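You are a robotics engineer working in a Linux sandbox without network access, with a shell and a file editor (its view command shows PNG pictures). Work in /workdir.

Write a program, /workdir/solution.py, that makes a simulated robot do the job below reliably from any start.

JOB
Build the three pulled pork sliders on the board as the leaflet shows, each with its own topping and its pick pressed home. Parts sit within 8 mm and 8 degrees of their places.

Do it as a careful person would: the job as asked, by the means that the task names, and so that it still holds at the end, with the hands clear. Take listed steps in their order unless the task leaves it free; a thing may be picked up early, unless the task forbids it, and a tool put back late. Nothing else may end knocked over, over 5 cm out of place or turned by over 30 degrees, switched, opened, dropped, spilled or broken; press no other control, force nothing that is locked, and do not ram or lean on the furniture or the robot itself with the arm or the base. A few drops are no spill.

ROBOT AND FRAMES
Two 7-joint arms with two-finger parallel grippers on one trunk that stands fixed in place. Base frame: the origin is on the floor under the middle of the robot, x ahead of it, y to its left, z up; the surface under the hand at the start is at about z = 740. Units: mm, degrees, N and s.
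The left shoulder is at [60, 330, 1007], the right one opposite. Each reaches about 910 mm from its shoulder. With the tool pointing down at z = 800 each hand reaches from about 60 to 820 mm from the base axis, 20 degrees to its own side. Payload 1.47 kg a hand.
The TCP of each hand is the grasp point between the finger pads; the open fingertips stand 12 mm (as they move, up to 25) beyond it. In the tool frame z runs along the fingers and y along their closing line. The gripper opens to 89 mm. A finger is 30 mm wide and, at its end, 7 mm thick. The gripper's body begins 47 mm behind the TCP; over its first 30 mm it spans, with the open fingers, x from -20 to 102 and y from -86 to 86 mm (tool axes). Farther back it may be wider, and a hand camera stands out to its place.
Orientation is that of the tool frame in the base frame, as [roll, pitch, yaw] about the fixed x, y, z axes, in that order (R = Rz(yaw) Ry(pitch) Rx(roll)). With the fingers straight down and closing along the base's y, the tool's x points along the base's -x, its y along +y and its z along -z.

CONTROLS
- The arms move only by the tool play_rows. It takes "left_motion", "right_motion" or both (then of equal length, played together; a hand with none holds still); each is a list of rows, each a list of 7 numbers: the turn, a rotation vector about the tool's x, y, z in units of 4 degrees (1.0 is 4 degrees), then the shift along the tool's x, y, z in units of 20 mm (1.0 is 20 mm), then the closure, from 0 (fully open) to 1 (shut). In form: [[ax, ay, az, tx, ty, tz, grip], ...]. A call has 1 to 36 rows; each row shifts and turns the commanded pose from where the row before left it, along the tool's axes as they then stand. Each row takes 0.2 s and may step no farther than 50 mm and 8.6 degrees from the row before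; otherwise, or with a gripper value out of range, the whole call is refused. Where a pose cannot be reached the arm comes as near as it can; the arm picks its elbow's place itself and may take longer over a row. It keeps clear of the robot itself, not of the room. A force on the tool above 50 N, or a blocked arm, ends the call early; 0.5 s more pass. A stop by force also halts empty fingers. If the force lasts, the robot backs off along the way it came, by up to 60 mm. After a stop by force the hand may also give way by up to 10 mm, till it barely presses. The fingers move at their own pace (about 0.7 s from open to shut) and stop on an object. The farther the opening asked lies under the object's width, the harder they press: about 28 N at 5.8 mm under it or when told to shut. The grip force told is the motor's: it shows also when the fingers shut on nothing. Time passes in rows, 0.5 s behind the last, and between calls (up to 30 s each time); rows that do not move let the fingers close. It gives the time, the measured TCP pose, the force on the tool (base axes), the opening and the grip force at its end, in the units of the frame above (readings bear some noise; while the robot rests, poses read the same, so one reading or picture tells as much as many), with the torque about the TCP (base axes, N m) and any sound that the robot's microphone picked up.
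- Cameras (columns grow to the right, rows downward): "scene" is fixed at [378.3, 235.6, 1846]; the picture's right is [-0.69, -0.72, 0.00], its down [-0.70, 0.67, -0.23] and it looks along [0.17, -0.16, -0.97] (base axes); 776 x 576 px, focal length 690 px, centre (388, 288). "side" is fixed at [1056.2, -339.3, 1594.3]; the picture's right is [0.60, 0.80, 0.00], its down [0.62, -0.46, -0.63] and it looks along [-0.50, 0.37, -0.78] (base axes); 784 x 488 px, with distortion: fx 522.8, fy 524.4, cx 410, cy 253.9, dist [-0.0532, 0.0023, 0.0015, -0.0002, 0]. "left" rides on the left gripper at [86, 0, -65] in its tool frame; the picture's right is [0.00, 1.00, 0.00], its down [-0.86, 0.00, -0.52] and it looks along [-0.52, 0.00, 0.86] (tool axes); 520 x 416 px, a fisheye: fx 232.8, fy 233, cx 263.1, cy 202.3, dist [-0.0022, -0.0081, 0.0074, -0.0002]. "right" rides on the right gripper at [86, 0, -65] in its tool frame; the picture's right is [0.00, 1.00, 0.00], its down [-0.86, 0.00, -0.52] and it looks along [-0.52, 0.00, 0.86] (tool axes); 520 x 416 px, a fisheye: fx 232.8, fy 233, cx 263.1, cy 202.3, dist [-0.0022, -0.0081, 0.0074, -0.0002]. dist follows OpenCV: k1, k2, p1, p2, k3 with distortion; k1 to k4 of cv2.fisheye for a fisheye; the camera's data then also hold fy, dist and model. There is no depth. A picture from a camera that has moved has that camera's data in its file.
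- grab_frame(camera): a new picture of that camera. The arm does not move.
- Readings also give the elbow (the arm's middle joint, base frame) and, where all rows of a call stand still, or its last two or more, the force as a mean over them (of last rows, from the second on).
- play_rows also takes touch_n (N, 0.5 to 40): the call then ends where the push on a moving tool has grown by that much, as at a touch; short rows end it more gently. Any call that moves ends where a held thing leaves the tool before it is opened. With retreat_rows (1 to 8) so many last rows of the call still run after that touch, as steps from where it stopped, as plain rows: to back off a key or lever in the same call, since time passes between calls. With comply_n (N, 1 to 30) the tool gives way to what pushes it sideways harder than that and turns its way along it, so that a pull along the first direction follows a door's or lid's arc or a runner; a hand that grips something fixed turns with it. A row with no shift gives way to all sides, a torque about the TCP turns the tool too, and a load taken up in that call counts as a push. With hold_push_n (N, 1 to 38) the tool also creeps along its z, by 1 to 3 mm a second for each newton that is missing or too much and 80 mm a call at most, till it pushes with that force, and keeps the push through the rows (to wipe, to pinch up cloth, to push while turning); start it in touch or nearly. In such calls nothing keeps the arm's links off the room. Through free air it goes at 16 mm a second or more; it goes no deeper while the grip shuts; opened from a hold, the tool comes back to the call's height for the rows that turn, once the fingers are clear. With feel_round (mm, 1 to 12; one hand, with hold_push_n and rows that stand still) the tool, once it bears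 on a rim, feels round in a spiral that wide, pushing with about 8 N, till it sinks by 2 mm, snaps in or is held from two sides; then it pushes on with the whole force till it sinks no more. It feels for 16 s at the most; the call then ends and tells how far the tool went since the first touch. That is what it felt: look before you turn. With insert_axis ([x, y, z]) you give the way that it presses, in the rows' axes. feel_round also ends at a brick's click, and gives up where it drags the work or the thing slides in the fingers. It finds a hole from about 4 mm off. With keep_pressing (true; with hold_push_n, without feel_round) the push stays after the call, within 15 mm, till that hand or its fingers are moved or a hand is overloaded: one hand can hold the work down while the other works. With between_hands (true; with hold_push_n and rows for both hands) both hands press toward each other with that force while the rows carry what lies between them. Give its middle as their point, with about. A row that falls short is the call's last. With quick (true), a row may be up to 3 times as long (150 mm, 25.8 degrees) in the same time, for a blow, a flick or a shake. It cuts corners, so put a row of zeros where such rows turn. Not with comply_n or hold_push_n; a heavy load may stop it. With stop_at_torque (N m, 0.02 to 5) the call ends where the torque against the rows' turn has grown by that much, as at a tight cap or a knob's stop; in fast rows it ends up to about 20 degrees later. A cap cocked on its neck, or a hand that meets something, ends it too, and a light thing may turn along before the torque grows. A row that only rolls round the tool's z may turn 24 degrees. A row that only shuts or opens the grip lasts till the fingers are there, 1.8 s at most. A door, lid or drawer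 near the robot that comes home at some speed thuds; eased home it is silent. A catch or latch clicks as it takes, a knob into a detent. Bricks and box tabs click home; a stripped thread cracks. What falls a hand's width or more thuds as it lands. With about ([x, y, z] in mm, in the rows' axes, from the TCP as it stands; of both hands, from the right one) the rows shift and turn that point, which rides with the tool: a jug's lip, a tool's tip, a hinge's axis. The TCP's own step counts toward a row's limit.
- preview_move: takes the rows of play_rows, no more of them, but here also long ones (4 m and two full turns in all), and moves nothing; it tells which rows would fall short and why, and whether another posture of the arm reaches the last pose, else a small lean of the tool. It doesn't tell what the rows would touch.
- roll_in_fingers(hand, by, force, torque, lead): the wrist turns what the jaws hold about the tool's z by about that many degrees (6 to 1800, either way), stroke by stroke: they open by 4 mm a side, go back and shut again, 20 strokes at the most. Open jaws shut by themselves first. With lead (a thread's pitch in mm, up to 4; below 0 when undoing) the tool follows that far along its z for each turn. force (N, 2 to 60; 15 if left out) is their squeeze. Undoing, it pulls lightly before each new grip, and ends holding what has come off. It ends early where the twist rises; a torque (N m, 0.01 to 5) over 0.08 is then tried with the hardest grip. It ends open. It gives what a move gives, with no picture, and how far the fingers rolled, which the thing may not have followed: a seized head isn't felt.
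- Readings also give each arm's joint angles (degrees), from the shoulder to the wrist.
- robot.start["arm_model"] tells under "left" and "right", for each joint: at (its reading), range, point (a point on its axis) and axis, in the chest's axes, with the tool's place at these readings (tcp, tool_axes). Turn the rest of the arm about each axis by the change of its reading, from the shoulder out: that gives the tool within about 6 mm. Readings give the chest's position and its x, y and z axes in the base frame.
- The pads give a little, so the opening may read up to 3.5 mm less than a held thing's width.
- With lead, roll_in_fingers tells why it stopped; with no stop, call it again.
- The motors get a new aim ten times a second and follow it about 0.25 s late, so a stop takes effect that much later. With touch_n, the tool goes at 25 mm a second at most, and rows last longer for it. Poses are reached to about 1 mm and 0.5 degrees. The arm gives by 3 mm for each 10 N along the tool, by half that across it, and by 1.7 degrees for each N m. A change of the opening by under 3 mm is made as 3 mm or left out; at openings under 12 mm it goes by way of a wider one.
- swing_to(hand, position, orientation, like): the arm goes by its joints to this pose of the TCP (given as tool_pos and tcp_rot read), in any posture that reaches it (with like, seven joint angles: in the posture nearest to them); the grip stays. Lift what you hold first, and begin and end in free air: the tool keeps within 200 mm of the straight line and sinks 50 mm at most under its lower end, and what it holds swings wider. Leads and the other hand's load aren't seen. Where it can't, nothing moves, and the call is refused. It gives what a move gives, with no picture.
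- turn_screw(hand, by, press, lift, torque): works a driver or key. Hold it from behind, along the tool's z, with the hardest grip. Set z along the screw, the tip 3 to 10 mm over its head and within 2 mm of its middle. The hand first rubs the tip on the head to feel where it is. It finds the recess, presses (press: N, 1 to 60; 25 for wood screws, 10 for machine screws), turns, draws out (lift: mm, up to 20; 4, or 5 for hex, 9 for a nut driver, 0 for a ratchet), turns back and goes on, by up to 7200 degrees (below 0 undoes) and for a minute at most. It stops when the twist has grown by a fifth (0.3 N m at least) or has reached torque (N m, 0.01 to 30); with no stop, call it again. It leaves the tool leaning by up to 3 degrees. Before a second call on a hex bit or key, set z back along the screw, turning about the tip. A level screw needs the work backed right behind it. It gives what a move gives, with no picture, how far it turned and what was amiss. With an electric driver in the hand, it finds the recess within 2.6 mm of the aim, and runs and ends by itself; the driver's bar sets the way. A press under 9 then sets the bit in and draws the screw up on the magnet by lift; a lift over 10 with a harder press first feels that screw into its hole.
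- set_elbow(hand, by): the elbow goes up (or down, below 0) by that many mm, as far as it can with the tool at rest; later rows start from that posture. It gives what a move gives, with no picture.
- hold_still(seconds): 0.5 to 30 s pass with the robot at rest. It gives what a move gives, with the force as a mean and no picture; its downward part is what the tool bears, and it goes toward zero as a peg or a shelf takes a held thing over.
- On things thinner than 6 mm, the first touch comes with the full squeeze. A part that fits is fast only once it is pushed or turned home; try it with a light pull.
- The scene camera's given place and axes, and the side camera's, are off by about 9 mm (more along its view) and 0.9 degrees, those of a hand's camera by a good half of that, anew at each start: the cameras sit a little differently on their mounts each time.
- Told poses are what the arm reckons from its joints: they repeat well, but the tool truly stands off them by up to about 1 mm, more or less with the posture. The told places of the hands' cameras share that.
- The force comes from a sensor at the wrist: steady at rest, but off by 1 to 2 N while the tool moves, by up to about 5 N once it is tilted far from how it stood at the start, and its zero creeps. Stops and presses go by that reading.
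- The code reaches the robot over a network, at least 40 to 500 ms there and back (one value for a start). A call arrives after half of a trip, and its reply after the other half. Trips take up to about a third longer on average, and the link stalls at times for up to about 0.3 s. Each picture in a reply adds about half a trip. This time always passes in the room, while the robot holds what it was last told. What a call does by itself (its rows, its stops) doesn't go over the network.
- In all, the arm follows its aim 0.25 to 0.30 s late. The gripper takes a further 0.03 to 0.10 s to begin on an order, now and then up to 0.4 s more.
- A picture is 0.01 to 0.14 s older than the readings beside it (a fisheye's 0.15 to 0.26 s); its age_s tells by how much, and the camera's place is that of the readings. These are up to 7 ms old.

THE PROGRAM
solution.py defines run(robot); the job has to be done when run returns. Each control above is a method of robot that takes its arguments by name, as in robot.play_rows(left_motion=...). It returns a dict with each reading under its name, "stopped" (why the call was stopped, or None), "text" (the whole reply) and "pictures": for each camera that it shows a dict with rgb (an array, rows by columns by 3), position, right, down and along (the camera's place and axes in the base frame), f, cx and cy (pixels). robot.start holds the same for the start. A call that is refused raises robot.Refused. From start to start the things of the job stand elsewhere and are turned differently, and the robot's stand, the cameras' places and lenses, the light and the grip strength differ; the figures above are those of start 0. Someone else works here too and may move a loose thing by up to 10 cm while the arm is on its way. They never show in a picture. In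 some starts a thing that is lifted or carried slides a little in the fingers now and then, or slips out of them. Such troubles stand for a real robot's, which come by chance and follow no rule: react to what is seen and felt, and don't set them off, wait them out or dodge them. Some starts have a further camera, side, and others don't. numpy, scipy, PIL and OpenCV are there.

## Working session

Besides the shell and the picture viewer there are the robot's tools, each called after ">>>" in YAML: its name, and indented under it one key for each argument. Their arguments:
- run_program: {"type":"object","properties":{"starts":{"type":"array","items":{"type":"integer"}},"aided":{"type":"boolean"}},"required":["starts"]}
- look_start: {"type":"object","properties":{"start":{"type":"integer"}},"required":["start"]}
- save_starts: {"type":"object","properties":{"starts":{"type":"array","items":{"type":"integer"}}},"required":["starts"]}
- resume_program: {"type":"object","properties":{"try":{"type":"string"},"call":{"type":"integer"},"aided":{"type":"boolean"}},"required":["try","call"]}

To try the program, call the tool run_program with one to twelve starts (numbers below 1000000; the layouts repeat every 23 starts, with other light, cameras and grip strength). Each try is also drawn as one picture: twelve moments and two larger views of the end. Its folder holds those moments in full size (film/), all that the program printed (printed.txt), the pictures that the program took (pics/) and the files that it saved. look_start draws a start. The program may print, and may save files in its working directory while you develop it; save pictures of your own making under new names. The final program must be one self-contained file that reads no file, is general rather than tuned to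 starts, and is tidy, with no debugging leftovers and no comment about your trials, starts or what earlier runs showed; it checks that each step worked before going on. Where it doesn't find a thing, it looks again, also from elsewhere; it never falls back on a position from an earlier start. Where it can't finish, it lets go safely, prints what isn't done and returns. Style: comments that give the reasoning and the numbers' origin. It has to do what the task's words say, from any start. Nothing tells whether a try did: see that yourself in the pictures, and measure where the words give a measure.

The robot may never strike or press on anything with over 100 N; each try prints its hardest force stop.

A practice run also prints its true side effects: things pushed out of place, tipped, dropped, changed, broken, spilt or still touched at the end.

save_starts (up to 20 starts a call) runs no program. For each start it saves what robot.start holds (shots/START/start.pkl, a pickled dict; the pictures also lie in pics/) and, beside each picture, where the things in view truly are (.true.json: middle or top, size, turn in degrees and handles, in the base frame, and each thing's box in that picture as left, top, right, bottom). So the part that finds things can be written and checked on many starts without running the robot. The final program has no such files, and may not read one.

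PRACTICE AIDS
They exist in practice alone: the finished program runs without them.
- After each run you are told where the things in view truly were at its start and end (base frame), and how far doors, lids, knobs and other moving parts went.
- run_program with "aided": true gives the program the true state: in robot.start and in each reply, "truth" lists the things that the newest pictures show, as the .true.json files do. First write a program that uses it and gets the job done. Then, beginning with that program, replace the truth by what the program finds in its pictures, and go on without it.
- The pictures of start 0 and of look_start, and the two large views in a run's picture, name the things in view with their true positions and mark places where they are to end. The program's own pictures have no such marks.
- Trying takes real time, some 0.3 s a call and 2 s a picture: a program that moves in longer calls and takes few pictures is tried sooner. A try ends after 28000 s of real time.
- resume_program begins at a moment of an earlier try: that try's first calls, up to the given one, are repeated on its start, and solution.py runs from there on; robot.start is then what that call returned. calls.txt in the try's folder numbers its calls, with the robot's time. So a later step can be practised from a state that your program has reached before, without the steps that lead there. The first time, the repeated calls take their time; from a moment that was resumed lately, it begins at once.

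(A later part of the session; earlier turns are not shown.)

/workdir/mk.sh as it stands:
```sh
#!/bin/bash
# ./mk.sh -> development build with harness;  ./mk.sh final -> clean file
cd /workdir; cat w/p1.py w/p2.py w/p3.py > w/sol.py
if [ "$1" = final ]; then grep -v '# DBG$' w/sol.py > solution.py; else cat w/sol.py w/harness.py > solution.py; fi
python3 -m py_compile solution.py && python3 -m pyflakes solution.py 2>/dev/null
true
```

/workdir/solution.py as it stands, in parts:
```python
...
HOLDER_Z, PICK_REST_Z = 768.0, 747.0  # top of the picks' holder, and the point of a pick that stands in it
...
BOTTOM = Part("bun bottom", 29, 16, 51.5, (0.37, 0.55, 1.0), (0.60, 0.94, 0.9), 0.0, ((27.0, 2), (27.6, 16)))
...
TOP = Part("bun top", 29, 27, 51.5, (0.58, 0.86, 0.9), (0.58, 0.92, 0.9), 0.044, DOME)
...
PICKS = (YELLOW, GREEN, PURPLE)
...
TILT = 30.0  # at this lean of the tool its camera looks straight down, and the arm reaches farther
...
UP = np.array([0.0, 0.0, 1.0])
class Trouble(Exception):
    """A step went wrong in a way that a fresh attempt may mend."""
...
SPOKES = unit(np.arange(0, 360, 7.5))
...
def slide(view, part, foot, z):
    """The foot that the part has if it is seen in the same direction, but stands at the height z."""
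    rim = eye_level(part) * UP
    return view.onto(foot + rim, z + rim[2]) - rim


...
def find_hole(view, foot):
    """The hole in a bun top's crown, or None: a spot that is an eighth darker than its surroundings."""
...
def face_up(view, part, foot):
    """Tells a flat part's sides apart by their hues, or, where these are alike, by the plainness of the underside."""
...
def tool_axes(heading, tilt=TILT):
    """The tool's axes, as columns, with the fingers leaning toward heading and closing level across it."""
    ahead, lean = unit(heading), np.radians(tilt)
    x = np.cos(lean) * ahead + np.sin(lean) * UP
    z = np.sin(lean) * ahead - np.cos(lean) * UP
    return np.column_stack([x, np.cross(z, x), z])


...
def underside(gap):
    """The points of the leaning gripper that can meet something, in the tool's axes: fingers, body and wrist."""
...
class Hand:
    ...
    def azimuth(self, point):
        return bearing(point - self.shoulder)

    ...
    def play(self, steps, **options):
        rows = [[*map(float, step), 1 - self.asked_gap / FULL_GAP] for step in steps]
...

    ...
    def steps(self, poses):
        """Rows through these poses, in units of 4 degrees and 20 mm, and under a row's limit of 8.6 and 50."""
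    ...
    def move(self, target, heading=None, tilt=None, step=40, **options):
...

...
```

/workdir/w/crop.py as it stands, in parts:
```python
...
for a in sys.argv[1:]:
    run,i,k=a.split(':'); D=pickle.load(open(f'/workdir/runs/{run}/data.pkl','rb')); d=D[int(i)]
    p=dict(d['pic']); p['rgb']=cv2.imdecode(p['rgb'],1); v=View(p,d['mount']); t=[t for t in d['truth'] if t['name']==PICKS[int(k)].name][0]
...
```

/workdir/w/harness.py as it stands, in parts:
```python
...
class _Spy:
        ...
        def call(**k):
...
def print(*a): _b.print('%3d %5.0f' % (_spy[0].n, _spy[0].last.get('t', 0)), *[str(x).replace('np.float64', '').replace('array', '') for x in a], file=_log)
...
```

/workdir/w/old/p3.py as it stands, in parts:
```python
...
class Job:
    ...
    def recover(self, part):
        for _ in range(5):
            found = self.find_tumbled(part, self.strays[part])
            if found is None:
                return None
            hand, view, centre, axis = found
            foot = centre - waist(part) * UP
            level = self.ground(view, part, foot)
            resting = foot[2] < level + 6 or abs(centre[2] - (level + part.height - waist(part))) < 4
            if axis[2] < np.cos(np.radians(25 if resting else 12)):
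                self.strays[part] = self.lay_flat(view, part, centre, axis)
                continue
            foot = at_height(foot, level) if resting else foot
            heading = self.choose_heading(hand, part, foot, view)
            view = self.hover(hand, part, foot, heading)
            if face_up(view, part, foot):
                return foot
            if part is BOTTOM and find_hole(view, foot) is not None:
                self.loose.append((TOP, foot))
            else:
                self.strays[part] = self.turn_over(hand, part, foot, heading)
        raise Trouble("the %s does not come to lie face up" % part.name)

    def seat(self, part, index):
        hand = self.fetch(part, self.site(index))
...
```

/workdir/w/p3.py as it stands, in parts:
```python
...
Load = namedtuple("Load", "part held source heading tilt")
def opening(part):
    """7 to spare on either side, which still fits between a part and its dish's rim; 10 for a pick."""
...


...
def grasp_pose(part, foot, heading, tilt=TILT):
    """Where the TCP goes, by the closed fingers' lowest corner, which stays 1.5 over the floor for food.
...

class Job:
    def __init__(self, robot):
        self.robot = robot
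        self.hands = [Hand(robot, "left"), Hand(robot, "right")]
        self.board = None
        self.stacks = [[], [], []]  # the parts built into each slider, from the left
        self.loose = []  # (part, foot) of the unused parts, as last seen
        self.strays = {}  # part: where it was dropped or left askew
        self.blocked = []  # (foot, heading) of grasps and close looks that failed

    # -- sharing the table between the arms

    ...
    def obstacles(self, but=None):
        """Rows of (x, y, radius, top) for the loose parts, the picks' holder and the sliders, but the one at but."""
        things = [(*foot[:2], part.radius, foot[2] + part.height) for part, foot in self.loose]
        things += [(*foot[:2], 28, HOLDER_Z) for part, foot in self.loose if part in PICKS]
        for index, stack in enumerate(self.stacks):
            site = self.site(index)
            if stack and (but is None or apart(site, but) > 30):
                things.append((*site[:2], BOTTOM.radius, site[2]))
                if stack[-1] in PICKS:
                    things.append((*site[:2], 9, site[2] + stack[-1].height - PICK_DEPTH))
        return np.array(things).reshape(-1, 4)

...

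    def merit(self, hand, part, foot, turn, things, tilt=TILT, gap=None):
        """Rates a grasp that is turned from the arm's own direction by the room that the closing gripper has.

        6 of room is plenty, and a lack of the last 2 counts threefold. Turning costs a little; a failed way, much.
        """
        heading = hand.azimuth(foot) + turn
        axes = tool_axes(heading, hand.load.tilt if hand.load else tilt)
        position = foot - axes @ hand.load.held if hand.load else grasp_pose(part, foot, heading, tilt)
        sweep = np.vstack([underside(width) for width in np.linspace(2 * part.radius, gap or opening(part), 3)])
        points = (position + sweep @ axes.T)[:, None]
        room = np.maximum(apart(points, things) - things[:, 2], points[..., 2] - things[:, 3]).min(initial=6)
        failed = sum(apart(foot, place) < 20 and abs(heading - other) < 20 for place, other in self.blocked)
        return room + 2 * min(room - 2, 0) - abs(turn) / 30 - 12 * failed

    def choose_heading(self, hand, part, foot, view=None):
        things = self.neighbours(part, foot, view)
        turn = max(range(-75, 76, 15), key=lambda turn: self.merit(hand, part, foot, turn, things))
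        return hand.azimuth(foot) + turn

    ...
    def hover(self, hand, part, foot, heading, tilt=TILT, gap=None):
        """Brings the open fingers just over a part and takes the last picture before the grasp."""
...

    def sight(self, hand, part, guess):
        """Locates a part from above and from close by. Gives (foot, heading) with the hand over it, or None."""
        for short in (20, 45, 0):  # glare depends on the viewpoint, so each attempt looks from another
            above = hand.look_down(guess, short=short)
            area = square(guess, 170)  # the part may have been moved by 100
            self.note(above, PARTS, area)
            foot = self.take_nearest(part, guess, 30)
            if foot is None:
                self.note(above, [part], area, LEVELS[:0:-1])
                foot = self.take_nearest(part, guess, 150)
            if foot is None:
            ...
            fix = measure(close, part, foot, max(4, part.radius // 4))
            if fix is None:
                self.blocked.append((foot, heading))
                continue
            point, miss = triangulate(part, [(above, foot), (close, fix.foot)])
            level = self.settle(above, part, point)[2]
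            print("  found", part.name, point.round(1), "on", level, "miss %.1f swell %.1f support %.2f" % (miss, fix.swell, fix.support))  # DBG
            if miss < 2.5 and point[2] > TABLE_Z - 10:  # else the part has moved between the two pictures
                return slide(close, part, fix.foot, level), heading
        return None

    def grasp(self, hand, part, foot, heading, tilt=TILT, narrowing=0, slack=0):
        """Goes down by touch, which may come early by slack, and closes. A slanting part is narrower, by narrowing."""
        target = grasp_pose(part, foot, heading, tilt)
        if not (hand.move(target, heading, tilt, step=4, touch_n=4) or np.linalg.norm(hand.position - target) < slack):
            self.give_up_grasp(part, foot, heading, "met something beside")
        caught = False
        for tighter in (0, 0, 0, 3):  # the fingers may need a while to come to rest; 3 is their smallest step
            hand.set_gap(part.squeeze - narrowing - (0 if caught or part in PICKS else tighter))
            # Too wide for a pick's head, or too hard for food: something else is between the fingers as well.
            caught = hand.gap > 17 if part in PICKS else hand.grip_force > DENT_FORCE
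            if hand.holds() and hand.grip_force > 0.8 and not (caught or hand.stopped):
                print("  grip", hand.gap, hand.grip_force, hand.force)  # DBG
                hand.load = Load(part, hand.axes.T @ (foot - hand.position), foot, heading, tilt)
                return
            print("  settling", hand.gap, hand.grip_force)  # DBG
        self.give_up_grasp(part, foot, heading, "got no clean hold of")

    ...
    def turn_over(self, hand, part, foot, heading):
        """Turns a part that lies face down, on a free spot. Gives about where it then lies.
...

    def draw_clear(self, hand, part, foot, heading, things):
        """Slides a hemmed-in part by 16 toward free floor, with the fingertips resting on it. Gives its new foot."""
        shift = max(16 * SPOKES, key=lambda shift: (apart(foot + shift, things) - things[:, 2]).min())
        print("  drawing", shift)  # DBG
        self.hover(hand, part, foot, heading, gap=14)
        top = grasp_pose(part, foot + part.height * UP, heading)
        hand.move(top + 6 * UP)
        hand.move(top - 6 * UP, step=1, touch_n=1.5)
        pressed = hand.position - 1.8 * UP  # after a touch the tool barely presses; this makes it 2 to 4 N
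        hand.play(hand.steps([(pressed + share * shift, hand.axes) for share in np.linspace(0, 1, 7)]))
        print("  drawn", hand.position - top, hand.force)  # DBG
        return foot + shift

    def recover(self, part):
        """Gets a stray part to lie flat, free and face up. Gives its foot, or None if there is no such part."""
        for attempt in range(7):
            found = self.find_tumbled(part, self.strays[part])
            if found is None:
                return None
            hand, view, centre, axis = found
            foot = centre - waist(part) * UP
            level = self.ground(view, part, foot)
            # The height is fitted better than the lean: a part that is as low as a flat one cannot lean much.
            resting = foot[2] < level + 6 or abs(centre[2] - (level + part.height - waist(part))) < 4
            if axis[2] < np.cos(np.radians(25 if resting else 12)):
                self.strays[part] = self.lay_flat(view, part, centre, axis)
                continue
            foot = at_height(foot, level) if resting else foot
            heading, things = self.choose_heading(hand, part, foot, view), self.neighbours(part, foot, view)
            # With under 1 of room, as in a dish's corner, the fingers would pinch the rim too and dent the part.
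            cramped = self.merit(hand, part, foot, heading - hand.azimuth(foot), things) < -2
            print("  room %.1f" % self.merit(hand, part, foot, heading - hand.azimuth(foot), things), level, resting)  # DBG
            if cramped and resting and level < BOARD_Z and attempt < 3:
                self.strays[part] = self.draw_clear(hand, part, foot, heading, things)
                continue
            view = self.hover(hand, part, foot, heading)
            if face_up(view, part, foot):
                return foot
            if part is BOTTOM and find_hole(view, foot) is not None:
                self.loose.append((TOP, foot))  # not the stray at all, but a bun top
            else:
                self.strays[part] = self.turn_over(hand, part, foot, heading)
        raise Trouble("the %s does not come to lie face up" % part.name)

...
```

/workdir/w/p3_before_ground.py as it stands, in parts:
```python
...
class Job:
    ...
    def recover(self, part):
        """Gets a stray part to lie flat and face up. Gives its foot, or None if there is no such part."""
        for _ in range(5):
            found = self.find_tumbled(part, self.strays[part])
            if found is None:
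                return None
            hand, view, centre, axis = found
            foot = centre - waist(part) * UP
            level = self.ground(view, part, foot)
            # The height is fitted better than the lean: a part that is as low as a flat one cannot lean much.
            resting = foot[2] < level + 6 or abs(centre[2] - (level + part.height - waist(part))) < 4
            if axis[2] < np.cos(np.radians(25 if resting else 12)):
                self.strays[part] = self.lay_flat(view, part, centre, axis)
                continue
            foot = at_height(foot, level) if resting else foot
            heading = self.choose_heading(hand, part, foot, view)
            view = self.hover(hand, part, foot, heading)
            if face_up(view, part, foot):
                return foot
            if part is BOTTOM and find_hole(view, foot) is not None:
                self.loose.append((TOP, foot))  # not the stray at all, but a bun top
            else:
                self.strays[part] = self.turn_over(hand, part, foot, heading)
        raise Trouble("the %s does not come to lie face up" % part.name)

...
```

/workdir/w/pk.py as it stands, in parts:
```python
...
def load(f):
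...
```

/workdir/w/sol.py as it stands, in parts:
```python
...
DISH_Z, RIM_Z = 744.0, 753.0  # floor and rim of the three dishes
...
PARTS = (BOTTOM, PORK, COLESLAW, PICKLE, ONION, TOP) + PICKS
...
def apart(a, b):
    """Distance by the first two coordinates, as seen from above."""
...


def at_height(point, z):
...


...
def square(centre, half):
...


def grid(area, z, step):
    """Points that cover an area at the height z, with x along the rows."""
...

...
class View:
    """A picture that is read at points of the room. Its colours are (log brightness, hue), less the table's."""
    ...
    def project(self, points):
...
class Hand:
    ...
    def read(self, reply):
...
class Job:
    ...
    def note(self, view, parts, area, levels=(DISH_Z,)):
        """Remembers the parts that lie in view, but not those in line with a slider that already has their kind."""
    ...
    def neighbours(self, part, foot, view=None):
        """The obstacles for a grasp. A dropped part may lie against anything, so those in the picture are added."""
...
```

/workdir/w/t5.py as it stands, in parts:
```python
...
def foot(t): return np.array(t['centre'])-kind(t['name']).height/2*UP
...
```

>>> run_program:
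  starts: [373,374,375,376]
  aided: true

```text
start 373: the program ran to its end; ended at 1437 s after 926 calls; force stops 0; side effects: none; picture: runs/104_start373/film.png
truly, at the start (base frame, mm): slider board middle [584.0, -6.0, 749.0], turned -54.0 degrees; bun bottom middle [588.0, 429.0, 752.0], turned -105.0 degrees; pulled pork portion middle [733.0, -227.0, 753.0], turned -95.0 degrees; coleslaw portion middle [579.0, -354.0, 749.0], turned -92.0 degrees; bun top middle [679.0, 406.0, 757.0], turned -105.0 degrees; bun bottom middle [566.0, 347.0, 752.0], turned -105.0 degrees; pulled pork portion middle [727.0, -312.0, 753.0], turned -95.0 degrees; pickle slice middle [576.0, -432.0, 749.0], turned -92.0 degrees; bun top middle [657.0, 323.0, 757.0], turned -105.0 degrees; bun bottom middle [545.0, 265.0, 752.0], turned -105.0 degrees; pulled pork portion middle [720.0, -397.0, 753.0], turned -95.0 degrees; onion slice middle [583.0, -276.0, 749.0], turned -92.0 degrees; bun top middle [636.0, 241.0, 757.0], turned -105.0 degrees; yellow pick middle [781.0, -36.0, 777.0], turned -90.0 degrees; green pick middle [781.0, -81.0, 777.0], turned -90.0 degrees; purple pick middle [781.0, 9.0, 777.0], turned -90.0 degrees
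truly, at the end (base frame, mm): slider board middle [584.0, -6.0, 749.0], turned -54.0 degrees; bun bottom middle [533.0, 65.0, 766.0], turned -74.0 degrees; pulled pork portion middle [634.0, -77.0, 783.0], turned -78.0 degrees; coleslaw portion middle [529.0, 65.0, 797.0], turned -53.0 degrees; bun top middle [531.0, 64.0, 815.0], turned -174.0 degrees; bun bottom middle [583.0, -6.0, 766.0], turned -139.0 degrees; pulled pork portion middle [583.0, -6.0, 783.0], turned -66.0 degrees; pickle slice middle [583.0, -6.0, 796.0], turned -17.0 degrees; bun top middle [585.0, -6.0, 815.0], turned -136.0 degrees; bun bottom middle [635.0, -79.0, 766.0], turned -163.0 degrees; pulled pork portion middle [529.0, 66.0, 783.0], turned -81.0 degrees; onion slice middle [635.0, -76.0, 797.0], turned -30.0 degrees; bun top middle [638.0, -77.0, 815.0], turned -102.0 degrees; yellow pick middle [531.0, 64.0, 838.0], turned -73.0 degrees; green pick middle [585.0, -6.0, 837.0], turned -77.0 degrees; purple pick middle [638.0, -77.0, 838.0], turned -101.0 degrees

start 374: the program ran to its end; ended at 1508 s after 839 calls; force stops 0; side effects: none; picture: runs/104_start374/film.png
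truly, at the start (base frame, mm): slider board middle [572.0, -55.0, 749.0], turned 151.0 degrees; bun bottom middle [582.0, 380.0, 752.0], turned -110.0 degrees; pulled pork portion middle [678.0, -319.0, 753.0], turned -92.0 degrees; coleslaw portion middle [481.0, -361.0, 749.0], turned -104.0 degrees; bun top middle [670.0, 349.0, 757.0], turned -110.0 degrees; bun bottom middle [553.0, 300.0, 752.0], turned -110.0 degrees; pulled pork portion middle [675.0, -404.0, 753.0], turned -92.0 degrees; pickle slice middle [462.0, -437.0, 749.0], turned -104.0 degrees; bun top middle [642.0, 269.0, 757.0], turned -110.0 degrees; bun bottom middle [525.0, 220.0, 752.0], turned -110.0 degrees; pulled pork portion middle [673.0, -489.0, 753.0], turned -92.0 degrees; onion slice middle [500.0, -286.0, 749.0], turned -104.0 degrees; bun top middle [613.0, 189.0, 757.0], turned -110.0 degrees; yellow pick middle [768.0, -33.0, 777.0], turned -90.0 degrees; green pick middle [768.0, -78.0, 777.0], turned -90.0 degrees; purple pick middle [768.0, 12.0, 777.0], turned -90.0 degrees
truly, at the end (base frame, mm): slider board middle [572.0, -55.0, 749.0], turned 151.0 degrees; bun bottom middle [493.0, -13.0, 766.0], turned -171.0 degrees; pulled pork portion middle [649.0, -97.0, 783.0], turned -29.0 degrees; coleslaw portion middle [494.0, -14.0, 797.0], turned -64.0 degrees; bun top middle [496.0, -13.0, 815.0], turned -165.0 degrees; bun bottom middle [571.0, -55.0, 766.0], turned -143.0 degrees; pulled pork portion middle [571.0, -56.0, 783.0], turned -54.0 degrees; pickle slice middle [570.0, -55.0, 796.0], turned -105.0 degrees; bun top middle [573.0, -55.0, 815.0], turned -139.0 degrees; bun bottom middle [651.0, -98.0, 766.0], turned -99.0 degrees; pulled pork portion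 middle [493.0, -14.0, 783.0], turned -42.0 degrees; onion slice middle [650.0, -99.0, 797.0], turned -104.0 degrees; bun top middle [650.0, -98.0, 815.0], turned -85.0 degrees; yellow pick middle [496.0, -13.0, 838.0], turned -77.0 degrees; green pick middle [573.0, -55.0, 837.0], turned -82.0 degrees; purple pick middle [650.0, -98.0, 838.0], turned -102.0 degrees

start 375: the program ran to its end; ended at 1568 s after 923 calls; force stops 0; side effects: none; picture: runs/104_start375/film.png
truly, at the start (base frame, mm): slider board middle [537.0, 4.0, 749.0], turned -133.0 degrees; bun bottom middle [560.0, 425.0, 752.0], turned -69.0 degrees; pulled pork portion middle [700.0, -249.0, 753.0], turned -85.0 degrees; coleslaw portion middle [546.0, -307.0, 749.0], turned -92.0 degrees; bun top middle [648.0, 459.0, 757.0], turned -69.0 degrees; bun bottom middle [591.0, 345.0, 752.0], turned -69.0 degrees; pulled pork portion middle [707.0, -334.0, 753.0], turned -85.0 degrees; pickle slice middle [544.0, -385.0, 749.0], turned -92.0 degrees; bun top middle [679.0, 379.0, 757.0], turned -69.0 degrees; bun bottom middle [622.0, 266.0, 752.0], turned -69.0 degrees; pulled pork portion middle [713.0, -419.0, 753.0], turned -85.0 degrees; onion slice middle [549.0, -229.0, 749.0], turned -92.0 degrees; bun top middle [709.0, 300.0, 757.0], turned -69.0 degrees; yellow pick middle [743.0, 73.0, 777.0], turned -96.0 degrees; green pick middle [738.0, 28.0, 777.0], turned -96.0 degrees; purple pick middle [748.0, 118.0, 777.0], turned -96.0 degrees
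truly, at the end (base frame, mm): slider board middle [537.0, 4.0, 749.0], turned -133.0 degrees; bun bottom middle [475.0, -60.0, 766.0], turned -171.0 degrees; pulled pork portion middle [597.0, 68.0, 783.0], turned -19.0 degrees; coleslaw portion middle [596.0, 68.0, 797.0], turned -59.0 degrees; bun top middle [477.0, -61.0, 815.0], turned -77.0 degrees; bun bottom middle [535.0, 5.0, 766.0], turned -90.0 degrees; pulled pork portion middle [536.0, 3.0, 783.0], turned -49.0 degrees; pickle slice middle [537.0, 4.0, 797.0], turned -97.0 degrees; bun top middle [537.0, 3.0, 815.0], turned -92.0 degrees; bun bottom middle [597.0, 69.0, 766.0], turned -72.0 degrees; pulled pork portion middle [475.0, -59.0, 783.0], turned -119.0 degrees; onion slice middle [476.0, -61.0, 797.0], turned -72.0 degrees; bun top middle [597.0, 67.0, 815.0], turned -60.0 degrees; yellow pick middle [597.0, 67.0, 838.0], turned -103.0 degrees; green pick middle [537.0, 3.0, 838.0], turned -107.0 degrees; purple pick middle [477.0, -61.0, 838.0], turned -122.0 degrees

start 376: the program crashed; ended at 1875 s after 1160 calls; force stops 0; side effects: none; picture: runs/104_start376/film.png
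truly, at the start (base frame, mm): slider board middle [505.0, 75.0, 749.0], turned 31.0 degrees; bun bottom middle [540.0, 455.0, 752.0], turned -74.0 degrees; pulled pork portion middle [662.0, -144.0, 753.0], turned -81.0 degrees; coleslaw portion middle [447.0, -207.0, 749.0], turned -61.0 degrees; bun top middle [631.0, 481.0, 757.0], turned -74.0 degrees; bun bottom middle [564.0, 374.0, 752.0], turned -74.0 degrees; pulled pork portion middle [674.0, -228.0, 753.0], turned -81.0 degrees; pickle slice middle [486.0, -275.0, 749.0], turned -61.0 degrees; bun top middle [654.0, 399.0, 757.0], turned -74.0 degrees; bun bottom middle [587.0, 292.0, 752.0], turned -74.0 degrees; pulled pork portion middle [687.0, -312.0, 753.0], turned -81.0 degrees; onion slice middle [409.0, -140.0, 749.0], turned -61.0 degrees; bun top middle [677.0, 318.0, 757.0], turned -74.0 degrees; yellow pick middle [733.0, 9.0, 777.0], turned -124.0 degrees; green pick middle [708.0, -28.0, 777.0], turned -124.0 degrees; purple pick middle [758.0, 47.0, 777.0], turned -124.0 degrees
truly, at the end (base frame, mm): slider board middle [474.0, 181.0, 749.0], turned -11.0 degrees; bun bottom middle [387.0, 196.0, 766.0], turned 174.0 degrees; pulled pork portion middle [561.0, 163.0, 783.0], turned -126.0 degrees; coleslaw portion middle [561.0, 164.0, 797.0], turned -79.0 degrees; bun top middle [387.0, 199.0, 815.0], turned -63.0 degrees; bun bottom middle [473.0, 181.0, 766.0], turned -135.0 degrees; pulled pork portion middle [472.0, 180.0, 783.0], turned -89.0 degrees; pickle slice middle [474.0, 180.0, 796.0], turned -109.0 degrees; bun top middle [474.0, 183.0, 814.0], turned -99.0 degrees; bun bottom middle [560.0, 165.0, 766.0], turned -105.0 degrees; pulled pork portion middle [386.0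, 196.0, 783.0], turned 7.0 degrees; onion slice middle [388.0, 196.0, 797.0], turned -2.0 degrees; bun top middle [561.0, 165.0, 815.0], turned -57.0 degrees; yellow pick middle [561.0, 165.0, 838.0], turned -106.0 degrees; green pick middle [474.0, 183.0, 837.0], turned -98.0 degrees; purple pick middle [387.0, 199.0, 838.0], turned -94.0 degrees
Traceback (most recent call last):
  File "solution.py", line 1569, in run
    try: _run(_spy[0])
         ~~~~^^^^^^^^^
  File "solution.py", line 1523, in run
    job.let_go(hand)
    ~~~~~~~~~~^^^^^^
  File "solution.py", line 1616, in _letgo2
    if len(_count) > 2 * LIMIT: raise KeyError("dev stop")
                                ^^^^^^^^^^^^^^^^^^^^^^^^^^
KeyError: 'dev stop'
```

```bash
cd /workdir; for s in 373 374 375 376; do echo == $s; grep "INJECT\|Setback\|room\|drawn\|laying\|settling\|built\|Stopped" runs/104_start$s/log.txt | grep -v slipped | awk '{$2="";print}' | cut -c1-90 | sed 's/  */ /g' | tr '\n' '|' | sed 's/|\([0-9]* INJECT\)/\n\1/g'; echo; done
```

```text
== 373
41 INJECT bun bottom 16 21|75 room -4.6 744.0 True|81 drawn [-8.3 11.9 7.9] [ 0.4 -0.7 2.7]|92 room -9.2 744.0 True|98 drawn [13. 11. -0.6] [-0.1 0.5 1.1]|111 room -2.9 744.0 True|117 drawn [13.7 8.5 -0.5] [-0.6 0.4 1.7]|128 room 5.0 744.0 True
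175 INJECT bun bottom 19 14|200 room -5.6 744.0 True|207 drawn [-4.5 12.3 6.8] [-0.4 -0.9 4.3]|218 room -7.7 744.0 True|224 drawn [ 4.4 -15.4 -0.2] [-0.9 0.5 0.9]|235 room 5.0 744.0 True
269 INJECT pulled pork 19 15|292 room -3.0 744.0 True|298 drawn [ -3.6 -15.1 0.5] [0. 0. 2.7]|309 room 6.0 744.0 True
352 INJECT pulled pork 21 20|386 room -4.7 744.0 True|392 drawn [-4.3 16.4 3.4] [-0.3 0.4 0.8]|403 room -6.2 744.0 True|409 drawn [-5.8 13.7 0.4] [ 0.5 -1.3 4. ]|420 room 4.5 744.0 True
447 INJECT onion 19 15|472 room -4.5 744.0 True|478 drawn [ -8.3 -11.7 0.1] [-0.6 0.7 3. ]|489 room 4.5 744.0 True
516 INJECT pickle 18 21|541 room -8.3 744.0 True|547 drawn [ 9.4 -12.5 -1. ] [-2.4 0.3 2.6]|558 room -8.8 744.0 True|564 drawn [ 9.1 13. -1.3] [-2.3 -0.3 3.5]|578 room -8.3 744.0 True|584 drawn [-10.3 -12.4 -1.2] [-0.2 0.5 2.8]|595 room -8.8 744.0 True|626 room -7.2 744.0 True|632 drawn [14.4 6.3 -1.2] [-2. -0.1 3.2]|643 room -7.3 744.0 True|649 drawn [10.2 12.7 -1.1] [-1.8 -1.1 2.6]|660 room -6.1 744.0 True|666 drawn [ 7.3 13.4 -1.1] [-2.1 -1.3 3.3]|677 room -6.5 744.0 True
722 INJECT bun top 11 21|748 room -3.5 744.0 True|754 drawn [-16.8 -2.1 -1.6] [-0.8 0.2 1. ]|765 room -2.9 744.0 True|771 drawn [-12.7 9.1 -1.2] [-1.1 0.2 0.7]|782 room 0.8 744.0 True|925 The three sliders are built.|
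== 374
41 INJECT bun bottom 20 20|82 laying flat left turn -33 skew 0 lean 20|101 room 6.0 740.0 True
145 INJECT bun bottom 14 21|178 room -9.1 744.0 True|184 drawn [ 7.8 -13.7 -1.1] [-0.3 0.3 1.2]|195 room 4.1 744.0 True
223 INJECT pulled pork 21 18|253 settling 53.1 7.2|254 settling 52.8 8.1|255 settling 52.8 7.8|256 settling 52.8 7.7|256 Setback: the fingers got no clean hold of the pulled pork.|272 room -7.6 744.0 True|278 drawn [ 6.8 -14.7 5.3] [-0.2 0.1 0.1]|289 room -8.2 744.0 True|295 drawn [ 8. -13.6 -0.1] [-0.7 0.4 3.4]|306 room 4.5 744.0 True
349 INJECT pulled pork 14 20|374 room -4.6 744.0 True|380 drawn [11.8 10.3 -0. ] [-1.5 -0.9 3.9]|391 room 6.0 744.0 True
418 INJECT onion 13 16|443 room -4.0 744.0 True|449 drawn [-11.4 -9.5 -0.4] [1. 0.9 4.7]|460 room 5.5 744.0 True
489 INJECT pickle 19 19|516 room -8.8 744.0 True|522 drawn [12.8 9.4 -1.7] [-1.2 -0.2 3. ]|533 room 1.8 744.0 True
580 INJECT bun top 12 15|606 room -2.9 744.0 True|612 drawn [-6.4 14.5 -2. ] [ 0.2 -0.4 0.6]|623 room 0.9 744.0 True
669 INJECT bun top 15 21|694 room -5.8 744.0 True|700 drawn [-14.5 -6.1 1.1] [ 0.4 -0.1 0.1]|711 room -6.4 744.0 True|717 drawn [-13.8 -8.8 -1.8] [ 0.6 -0.5 0.8]|728 room 2.2 744.0 True|739 settling 52.0 8.1|838 The three sliders are built.|
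== 375
41 INJECT bun bottom 17 17|64 room -7.1 744.0 True|70 drawn [ 4.7 15.6 -0.5] [ 0.5 -0.1 0.7]|81 room 1.9 744.0 True
130 INJECT bun bottom 22 14|164 room -4.6 744.0 True|170 drawn [ 11.9 -10.6 -0.8] [-0.1 -0.3 1.3]|181 room 2.2 744.0 True
212 INJECT pulled pork 21 22|247 room -4.2 744.0 True|253 drawn [ -3.3 -16.3 3.8] [-0.2 0.4 -0.1]|264 room -4.2 744.0 True|270 drawn [ -7.9 -13.2 0.1] [0.6 1.8 2.6]|281 room 4.5 744.0 True
324 INJECT pulled pork 16 13|350 room 2.3 744.0 True
395 INJECT pickle 21 12|421 room -4.5 744.0 True|427 drawn [14.3 -7.5 -1.5] [ 0.1 -0.6 1.9]|438 room -4.5 744.0 True|444 drawn [14.1 -5.6 -1.2] [-0.4 -0.6 1.4]|455 room -4.5 744.0 True|461 drawn [15.5 4.4 -1.6] [-1.6 -1.6 2.4]|472 room -8.7 744.0 True|502 room -7.9 744.0 True|508 drawn [ 9.4 11. -1.8] [-1.6 -1.8 3.9]|519 room -7.7 744.0 True|525 drawn [ 9.5 12.7 -1.5] [-1.6 -2.2 3.4]|536 room -8.7 744.0 True|542 drawn [ 9.5 12.3 -1.7] [-1.8 -2.1 3.3]|553 room -8.5 744.0 True|583 room -6.9 744.0 True|592 drawn [10.2 12.3 -1.4] [-1.4 -1.8 3.2]|603 room -7.8 744.0 True|609 drawn [ 6.1 14.6 -1.4] [-1.3 -2.3 3.3]|620 room -8.0 744.0 True|626 drawn [ 4.1 15.6 -1.2] [-0.6 -0.5 1.9]|637 room -4.0 744.0 True
684 INJECT bun top 19 11|707 room -2.4 744.0 True|713 drawn [-9.1 12.7 -1.6] [ 0.2 -0.6 1.8]|724 room 1.4 744.0 True
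767 INJECT bun top 18 12|793 room -3.4 744.0 True|802 drawn [ -1. -16.1 -1.1] [ 0. -0.3 0.5]|813 room 0.9 744.0 True|922 The three sliders are built.|
== 376
41 INJECT bun bottom 16 12|64 room -8.2 744.0 True|73 drawn [ 2.7 15.4 -1.6] [-1. 1.2 1.4]|84 room 4.1 744.0 True
133 INJECT bun bottom 20 18|158 room 6.0 774.0 True
195 INJECT pulled pork 15 14|220 room -0.6 744.0 True
263 INJECT pulled pork 19 13|294 laying flat left turn -2 skew 0 lean -26|310 room 6.0 740.0 True|343 Setback: the pulled pork of slider 1 is not in its place.|369 laying flat right turn -40 skew 0 lean -56|385 room 6.0 740.0 True|415 room 6.0 744.0 True|443 settling 40.0 15.9|444 settling 46.4 0.0
445 INJECT pickle 16 18|471 room -7.8 744.0 True|480 drawn [ -5.8 -14.5 -1.8] [0.2 2.1 3.4]|491 room -9.4 744.0 True|497 drawn [ -5.5 -14.4 -1.7] [0.3 1.4 2.9]|508 room -9.4 744.0 True|514 drawn [-13.9 5.3 -1.5] [ 1.7 -0.6 2.9]|525 room -8.4 744.0 True|560 room -8.0 744.0 True|566 drawn [-14. 3.4 -1.4] [1.5 0.4 2.7]|577 room -6.5 744.0 True|583 drawn [ -1.4 -15.2 -1.8] [0.9 1.9 3.1]|594 room -8.1 744.0 True|600 drawn [ -3.5 -14. -1.6] [0.5 2.3 3.2]|611 room -8.6 744.0 True|643 room 4.0 758.0 True|656 Setback: the fingers met something beside the pickle.|668 room -8.0 758.0 True|678 Setback: the fingers met something beside the pickle.|690 room -20.0 758.0 True|731 Setback: the pulled pork of slider 3 is not in its place.|758 room -5.2 744.0 True|764 drawn [-14.3 -2.2 -0. ] [1.2 1. 1.6]|777 room -9.0 744.0 True|783 drawn [-15.2 -1.2 -0. ] [1.5 0.9 3.8]|794 room -8.4 744.0 True|800 drawn [-13.3 -5.3 -0. ] [1.3 1. 2.8]|811 room -8.3 744.0 True|822 settling 55.1 8.8|823 settling 54.7 8.4|824 settling 54.7 8.4|825 settling 54.7 8.1|825 Setback: the fingers got no clean hold of the pulled pork.|837 room -12.2 744.0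 True|843 drawn [10.6 11.5 -0. ] [-1.6 -0.3 2.1]|854 room -0.1 744.0 True|884 room 5.0 744.0 True
915 INJECT bun top 17 19|939 room -8.6 744.0 True|945 drawn [-14.1 7.9 -2.6] [-0.3 2.4 -0.1]|956 room 1.4 744.0 True|1000 settling 52.6 0.8
1001 INJECT bun top 17 22|1027 room -2.9 744.0 True|1033 drawn [-10.3 -13.3 -3. ] [-0.1 0.4 1.3]|1044 room 2.3 744.0 True|1160 The three sliders are built.|
```

```bash
cd /workdir && sed -n '/INJECT pickle/,/INJECT bun top/p' runs/104_start373/log.txt | cut -c1-140 | grep -v "stem\|short" | head -60; cat w/sheet.py | head -20
```

```text
516   831 INJECT pickle 18 21
526   846 Setback: the pickle slipped out of the fingers.
531   851    ~ AT pickle slice [597.0, -451.0, 749.0] tilt 0 pic 148
541   862   tumbled [ 597.8 -450.4  749.2] lean 15 towards 46 score 0.78
541   862   room -8.3 744.0 True
541   862   drawing [  9.7 -12.7   0. ]
546   872    >> stopped in row 9 (right hand): the force on the tool changed by as much as  (14.1, 0.0, [596.0, -450.3, 783.5])
547   874   drawn [  9.4 -12.5  -1. ] [-2.4  0.3  2.6]
550   877    ~ AT pickle slice [600.0, -454.0, 749.0] tilt 0 pic 155
558   883   tumbled [ 601.2 -453.5  749.8] lean 18 towards 65 score 0.79
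558   883   room -8.8 744.0 True
558   883   drawing [ 9.7 12.7  0. ]
563   894    >> stopped in row 9 (right hand): the force on the tool changed by as much as  (14.1, 0.1, [598.9, -452.9, 783.6])
564   896   drawn [ 9.1 13.  -1.3] [-2.3 -0.3  3.5]
567   899    ~ AT coleslaw portion [582.0, -354.0, 749.0] tilt 0 pic 161
567   899    ~ AT pickle slice [602.0, -451.0, 749.0] tilt 0 pic 161
569   903   unwinding [ 40.9 -15.3 -60.3 134.6 -28.5  25.   20.3] [ 548.6 -505.6  979.3] -19.44954574973529 30.100595838518228 [ 548.6 -505.
578   911   tumbled [ 602.7 -451.4  749.1] lean 12 towards 31 score 0.79
578   911   room -8.3 744.0 True
578   911   drawing [ -9.7 -12.7   0. ]
583   921    >> stopped in row 9 (right hand): the force on the tool changed by as much as  (14.1, 0.1, [600.6, -450.8, 783.4])
584   924   drawn [-10.3 -12.4  -1.2] [-0.2  0.5  2.8]
595   934   tumbled [ 600.6 -453.2  750. ] lean 16 towards 2 score 0.79
595   934   room -8.8 744.0 True
604   946   found pickle [ 600.  -453.5  746.8] on 744.0 miss 0.0 swell -1.0 support 1.00
606   950   grip 44.8 5.1 [-1.7 -1.6  2.8]
610   958 Setback: the pickle slipped out of the fingers.
615   963    ~ AT coleslaw portion [590.0, -348.0, 749.0] tilt 0 pic 175
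615   963    ~ AT pickle slice [599.0, -448.0, 749.0] tilt 0 pic 175
626   975   tumbled [ 600.  -447.9  750.7] lean 20 towards 167 score 0.78
626   975   room -7.2 744.0 True
626   975   drawing [14.8  6.1  0. ]
631   986    >> stopped in row 8 (right hand): the force on the tool changed by as much as  (14.1, 0.0, [599.3, -446.6, 783.4])
632   988   drawn [14.4  6.3 -1.2] [-2.  -0.1  3.2]
635   992    ~ AT pickle slice [605.0, -445.0, 749.0] tilt 0 pic 182
643   999   tumbled [ 605.6 -445.2  749.3] lean 10 towards -55 score 0.79
643   999   room -7.3 744.0 True
643   999   drawing [ 9.7 12.7  0. ]
648  1009    >> stopped in row 8 (right hand): the force on the tool changed by as much as  (14.1, 0.0, [603.9, -444.8, 783.6])
649  1011   drawn [10.2 12.7 -1.1] [-1.8 -1.1  2.6]
652  1014    ~ AT pickle slice [607.0, -443.0, 749.0] tilt 0 pic 188
660  1020   tumbled [ 607.3 -443.1  749.1] lean 15 towards 101 score 0.79
660  1020   room -6.1 744.0 True
660  1020   drawing [ 8.  13.9  0. ]
665  1031    >> stopped in row 8 (right hand): the force on the tool changed by as much as  (14.1, 0.1, [605.8, -441.8, 783.6])
666  1033   drawn [ 7.3 13.4 -1.1] [-2.1 -1.3  3.3]
677  1044   tumbled [ 607.5 -441.1  749.2] lean 8 towards 71 score 0.78
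677  1044   room -6.5 744.0 True
686  1059   found pickle [ 607.5 -441.2  748. ] on 744.0 miss 0.1 swell -0.8 support 1.00
688  1063   grip 43.2 2.0 [-0.7 -0.4  0.9]
690  1068    ~ held pickle slice [531.0, -38.0, 809.0] tilt 0 pic 202
690  1068   below (([-1. , -0.9]), (0.0), (0.83))
690  1068   held (([2.4, 0.1, 0. ]), (-1.2), (0.96)) 43.2 1.7
697  1076    ~ AT pickle slice [583.0, -6.0, 797.0] tilt 0 pic 203
697  1076   inspect 1 pickle [-0.9 -0.8] swell 0.7 support 1.00
702  1082   found coleslaw [ 592.5 -347.1  743.8] on 744.0 miss 0.5 swell -0.2 support 1.00
704  1086   grip 47.2 4.6 [-1.1 -1.1  0.5]
706  1090    ~ held coleslaw portion [483.0, 26.0, 808.0] tilt 1 pic 206
706  1090   below (([-2. ,  0.4]), (0.1), (0.85))
706  1090   held (([0.9, 0.4, 0. ]), (-0.8), (0.96)) 47.2 4.7
# usage: sheet.py RUN_startN first last -> w/a.png, small crops of all hand pictures in that range
import sys,glob,re,cv2,numpy as np
F=sorted(glob.glob(f'/workdir/runs/{sys.argv[1]}/pics/*.png'),key=lambda f:int(re.search(r'(\d+)_\w+.png',f)[1]))
ims=[]
for f in F:
    n=int(re.search(r'(\d+)_\w+.png',f)[1])
    if int(sys.argv[2])<=n<=int(sys.argv[3]) and 'scene' not in f:
        im=cv2.resize(cv2.imread(f)[90:330,140:380],(160,160),interpolation=cv2.INTER_AREA); cv2.putText(im,str(n),(2,12),0,0.45,(0,0,255),1); ims.append(im)
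while len(ims)%8: ims.append(ims[0]*0)
cv2.imwrite('/workdir/w/a.png',np.vstack([np.hstack(ims[i:i+8]) for i in range(0,len(ims),8)]))
```

```bash
cd /workdir && cat > w/rimv.py <<'EOF'
# usage: rimv.py RUN_startN call[,call..] ... -> w/a.png : the rim points that neighbours() sees, over a top view
import sys,pickle,cv2,numpy as np
sys.path.insert(0,'/workdir/w'); from sol import *
import re
tiles=[]
for run,calls in zip(sys.argv[1::2],sys.argv[2::2]):
    D=pickle.load(open(f'/workdir/runs/{run}/data.pkl','rb')); log=open(f'/workdir/runs/{run}/log.txt').read()
    for c in map(int,calls.split(',')):
        d=[d for d in D if d['n']==c][0]; p=dict(d['pic']); p['rgb']=cv2.imdecode(p['rgb'],1); v=View(p,d['mount'])
        m=re.search(r'^ *%d +\d+ +tumbled \[([^\]]+)\]'%c,log,re.M); foot=at_height([float(x) for x in m[1].split()],DISH_Z)
        t=min(d['truth'],key=lambda t:apart(t['centre'],foot)); part=[q for q in PARTS if q.name in t['name']][0]
        job=Job.__new__(Job); job.board=d['board']; job.stacks=[[],[],[]]; job.loose=[]; job.blocked=[]
        things=job.neighbours(part,foot,v)
        pts=grid(square(foot,60),RIM_Z-3,0.4); px=v.project(pts).astype(np.float32)
        im=cv2.remap(p['rgb'],px,None,cv2.INTER_LINEAR)[...,::-1].copy()
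        for x,y,r,z in things: cv2.circle(im,(int((y-foot[1]+60)/0.4),int((x-foot[0]+60)/0.4)),3,(0,0,255),-1)
        cv2.putText(im,'%s %d'%(run[-3:],c),(3,14),0,0.5,(0,255,255),1); tiles.append(im[:300,:300])
while len(tiles)%4: tiles.append(tiles[0]*0)
cv2.imwrite('/workdir/w/a.png',np.vstack([np.hstack(tiles[i:i+4]) for i in range(0,len(tiles),4)]))
EOF
python3 w/rimv.py 104_start373 541,558,75,92,472,748 104_start375 421,455 104_start376 471,758,777 104_start374 516
```

```text
(no output)
```

View /workdir/w/a.png

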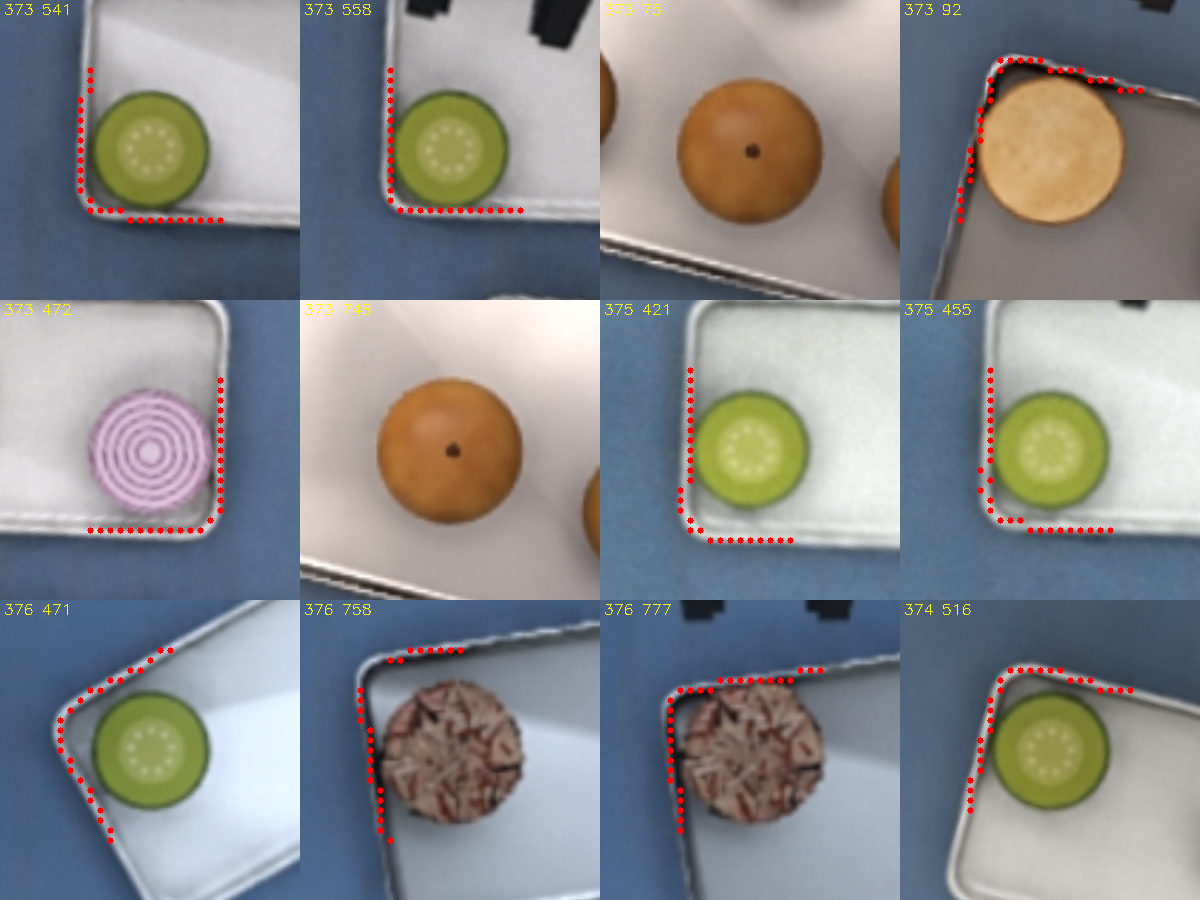

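```bash
cd /workdir && cat > w/gh.py <<'EOF'
import sys,pickle,cv2,numpy as np,collections
sys.path.insert(0,'/workdir/w'); from sol import *
from multiprocessing import Pool
def one(run):
    D=pickle.load(open(f'/workdir/runs/{run}/data.pkl','rb')); out=[]
    for d in D:
        if d['tag'][:3]==['look','look_down','sight']:
            p=dict(d['pic']); p['rgb']=cv2.imdecode(p['rgb'],1); v=View(p,d['mount'])
            job=Job.__new__(Job); job.board=d['board']; job.stacks=[[[q for q in PARTS if q.name==n][0] for n in st] for st in d['stacks']]; job.loose=[]
            job.note(v,PARTS,square(v.position,170))
            for k,f in job.loose:
                t=min(d['truth'],key=lambda t:apart(t['centre'],f))
                if k.name not in t['name'] or apart(t['centre'],f)>12: out.append((k.name,'at',t['name'] if apart(t['centre'],f)<35 else 'nothing'))
    return run,collections.Counter(out)
with Pool(4) as P:
    for r in P.map(one,sys.argv[1:]): print(r)
EOF
nproc; time python3 w/gh.py 104_start373 104_start374 104_start375 104_start376; sed -n '/INJECT bun bottom 16/,/^ 93/p' runs/104_start373/log.txt | cut -c1-130 | head -20
```

```text
2
('104_start373', Counter({('coleslaw', 'at', 'pickle slice'): 2}))
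('104_start374', Counter())
('104_start375', Counter({('coleslaw', 'at', 'pickle slice'): 2}))
('104_start376', Counter({('coleslaw', 'at', 'pickle slice'): 3, ('yellow pick', 'at', 'yellow pick'): 1}))
 41    71 INJECT bun bottom 16 21
 51    85 Setback: the bun bottom slipped out of the fingers.
 57    97    ~ AT bun bottom [522.0, 252.0, 752.0] tilt 0 pic 15
 65   111   tumbled [781.1 -49.3 765.8] lean 71 towards 161 score 0.33
 75   133   tumbled [658.  324.2 751. ] lean 13 towards 82 score 0.77
 75   133   room -4.6 744.0 True
 75   133   drawing [-9.7 12.7  0. ]
 80   142    >> stopped in row 2 (left hand): the force on the tool changed by as much as w (13.6, 0.3, [657.7, 324.6, 797.2])
 81   144   drawn [-8.3 11.9  7.9] [ 0.4 -0.7  2.7]
 84   146    ~ AT bun top [649.0, 334.0, 757.0] tilt 0 pic 26
 92   160   tumbled [523.4 253.  756.6] lean 8 towards 22 score 0.71
 92   160   room -9.2 744.0 True
 92   160   drawing [12.7  9.7  0. ]
 97   171    >> stopped in row 9 (left hand): the force on the tool changed by as much as w (13.6, 0.0, [522.1, 254.3, 788.8])
 98   174   drawn [13.  11.  -0.6] [-0.1  0.5  1.1]
100   176   unwinding [ -65.    40.6   99.2  112.   125.6  -51.9 -152.5] [534.9 264.2 980.2] -24.60000000000001 29.800000000000004
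103   182    ~ AT bun bottom [530.0, 258.0, 752.0] tilt 0 pic 32
111   195   tumbled [530.1 257.8 757.8] lean 21 towards -140 score 0.69
111   195   room -2.9 744.0 True
111   195   drawing [13.9  8.   0. ]
real	0m27.608s
user	0m48.403s
sys	0m2.541s
```

```bash
cd /workdir && python3 - <<'EOF'
import re
def sub(f, a, b):
    s = open(f).read()
    assert s.count(a) == 1, (f, a, s.count(a))
    open(f, 'w').write(s.replace(a, b))
f='w/p3.py'
s=open(f).read()
i=s.index('    def draw_clear('); j=s.index('    def recover(')
open(f,'w').write(s[:i]+s[j:])
sub(f,'''        """Gets a stray part to lie flat, free and face up. Gives its foot, or None if there is no such part."""
        for attempt in range(7):
''','''        """Gets a stray part to lie flat and face up. Gives its foot, or None if there is no such part."""
        for _ in range(7):
''')
s=open(f).read()
i=s.index('            heading, things = self.choose_heading(hand, part, foot, view), self'); j=s.index('        raise Trouble("the %s does not come to lie face up"')
open(f,'w').write(s[:i]+'''            heading = self.choose_heading(hand, part, foot, view)
            close = self.hover(hand, part, foot, heading)
            if face_up(close, part, foot):
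                return foot
            if part is BOTTOM and find_hole(close, foot) is not None:
                self.loose.append((TOP, foot))  # not the stray at all, but a bun top
            elif self.draw_clear(hand, part, foot, heading, view):
                self.strays[part] = foot
            else:
                self.strays[part] = self.turn_over(hand, part, foot, heading)
'''+s[j:])

sub(f,'''        self.blocked = []  # (foot, heading) of grasps and close looks that failed
''','''        self.blocked = []  # (foot, heading) of grasps and close looks that failed
        self.drawn = []  # the feet from which parts were drawn clear of a rim
''')
sub(f,'''        """Rows of (x, y, radius, top) for the loose parts, the picks' holder and the sliders, but the one at but."""
        things = [(*foot[:2], part.radius, foot[2] + part.height) for part, foot in self.loose]
        things += [(*foot[:2], 28, HOLDER_Z) for part, foot in self.loose if part in PICKS]
''','''        """Rows of (x, y, radius, top) for the loose parts, the picks' holder and the sliders, but the one at but."""
        loose = [(part, foot) for part, foot in self.loose if but is None or apart(foot, but) > 20]
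        things = [(*foot[:2], part.radius, foot[2] + part.height) for part, foot in loose]
        things += [(*foot[:2], 28, HOLDER_Z) for part, foot in loose if part in PICKS]
''')
s=open(f).read()
i=s.index('    def merit('); j=s.index('    def choose_heading(')
open(f,'w').write(s[:i]+'''    def merit(self, hand, part, foot, turn, things, tilt=TILT, gap=None):
        """Rates a grasp that is turned from the arm's own direction, mainly by the room that the gripper has.

        A lack of the last 2 of room counts threefold. Turning costs a little; a way that has failed, much.
        """
        heading = hand.azimuth(foot) + turn
        room = finger_room(hand, part, foot, heading, things, tilt, gap)
        failed = sum(apart(foot, place) < 20 and abs(heading - other) < 20 for place, other in self.blocked)
        return room + 2 * min(room - 2, 0) - abs(turn) / 30 - 12 * failed

'''+s[j:])
sub(f,'''class Job:
''','''def finger_room(hand, part, foot, heading, things, tilt=TILT, gap=None):
    """By how much the gripper clears the things as it closes on the part, or opens from its load. 6 is plenty."""
    axes = tool_axes(heading, hand.load.tilt if hand.load else tilt)
    position = foot - axes @ hand.load.held if hand.load else grasp_pose(part, foot, heading, tilt)
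    sweep = np.vstack([underside(width) for width in np.linspace(2 * part.radius, gap or opening(part), 3)])
    points = (position + sweep @ axes.T)[:, None]
    return np.maximum(apart(points, things) - things[:, 2], points[..., 2] - things[:, 3]).min(initial=6)


class Job:
''')
sub(f,'''    def sight(self, hand, part, guess):
''','''    def draw_clear(self, hand, part, foot, heading, view):
        """Where the fingers would pinch a rim too, as in a dish's corner, slides the part away. Tells whether it did.

        The shut fingertips rest on the part and draw it by 16, a little less than the range in which rims are seen.
        """
        things = self.neighbours(part, foot, view)
        room = finger_room(hand, part, foot, heading, things[things[:, 3] == RIM_Z])
        print("  room %.1f" % room, foot)  # DBG
        if room > 1 or part in PICKS or sum(apart(foot, other) < 50 for other in self.drawn) >= 3:
            return False
        self.drawn.append(foot)
        shift = max(16 * SPOKES, key=lambda shift: (apart(foot + shift, things) - things[:, 2]).min())
        self.hover(hand, part, foot, heading, gap=14)
        hand.move(grasp_pose(part, foot + (part.height - 6) * UP, heading), step=1, touch_n=1.5)
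        pressed = hand.position - 1.8 * UP  # after a touch the tool barely presses; this makes it 1 to 5 N
        hand.play(hand.steps([(pressed + share * shift, hand.axes) for share in np.linspace(0, 1, 7)]))
        print("  drawn", shift, (hand.position - grasp_pose(part, foot + part.height * UP, heading))[2].round(1), hand.force)  # DBG
        return True

    def sight(self, hand, part, guess):
''')
sub(f,'''        for short in (20, 45, 0):  # glare''','''        for short in (20, 45, 0) * 2:  # glare''')
sub(f,'''                return slide(close, part, fix.foot, level), heading
''','''                guess = slide(close, part, fix.foot, level)
                if not self.draw_clear(hand, part, guess, heading, above):
                    return guess, heading
''')
sub(f,'''                hand.load = Load(part, hand.axes.T @ (foot - hand.position), foot, heading, tilt)
                return
''','''                hand.load = Load(part, hand.axes.T @ (foot - hand.position), foot, heading, tilt)
                self.loose = [(kind, other) for kind, other in self.loose if apart(other, foot) > 20]  # any false twin
                return
''')
EOF
./mk.sh final; awk 'length>120 {print FILENAME": "FNR": "length}' solution.py; sed -n '/^ *637/,/^ *760/p' runs/104_start376/log.txt | cut -c1-150 | grep -v "stem\|short\|unwind" | head -50
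```

```text
(no output)
```

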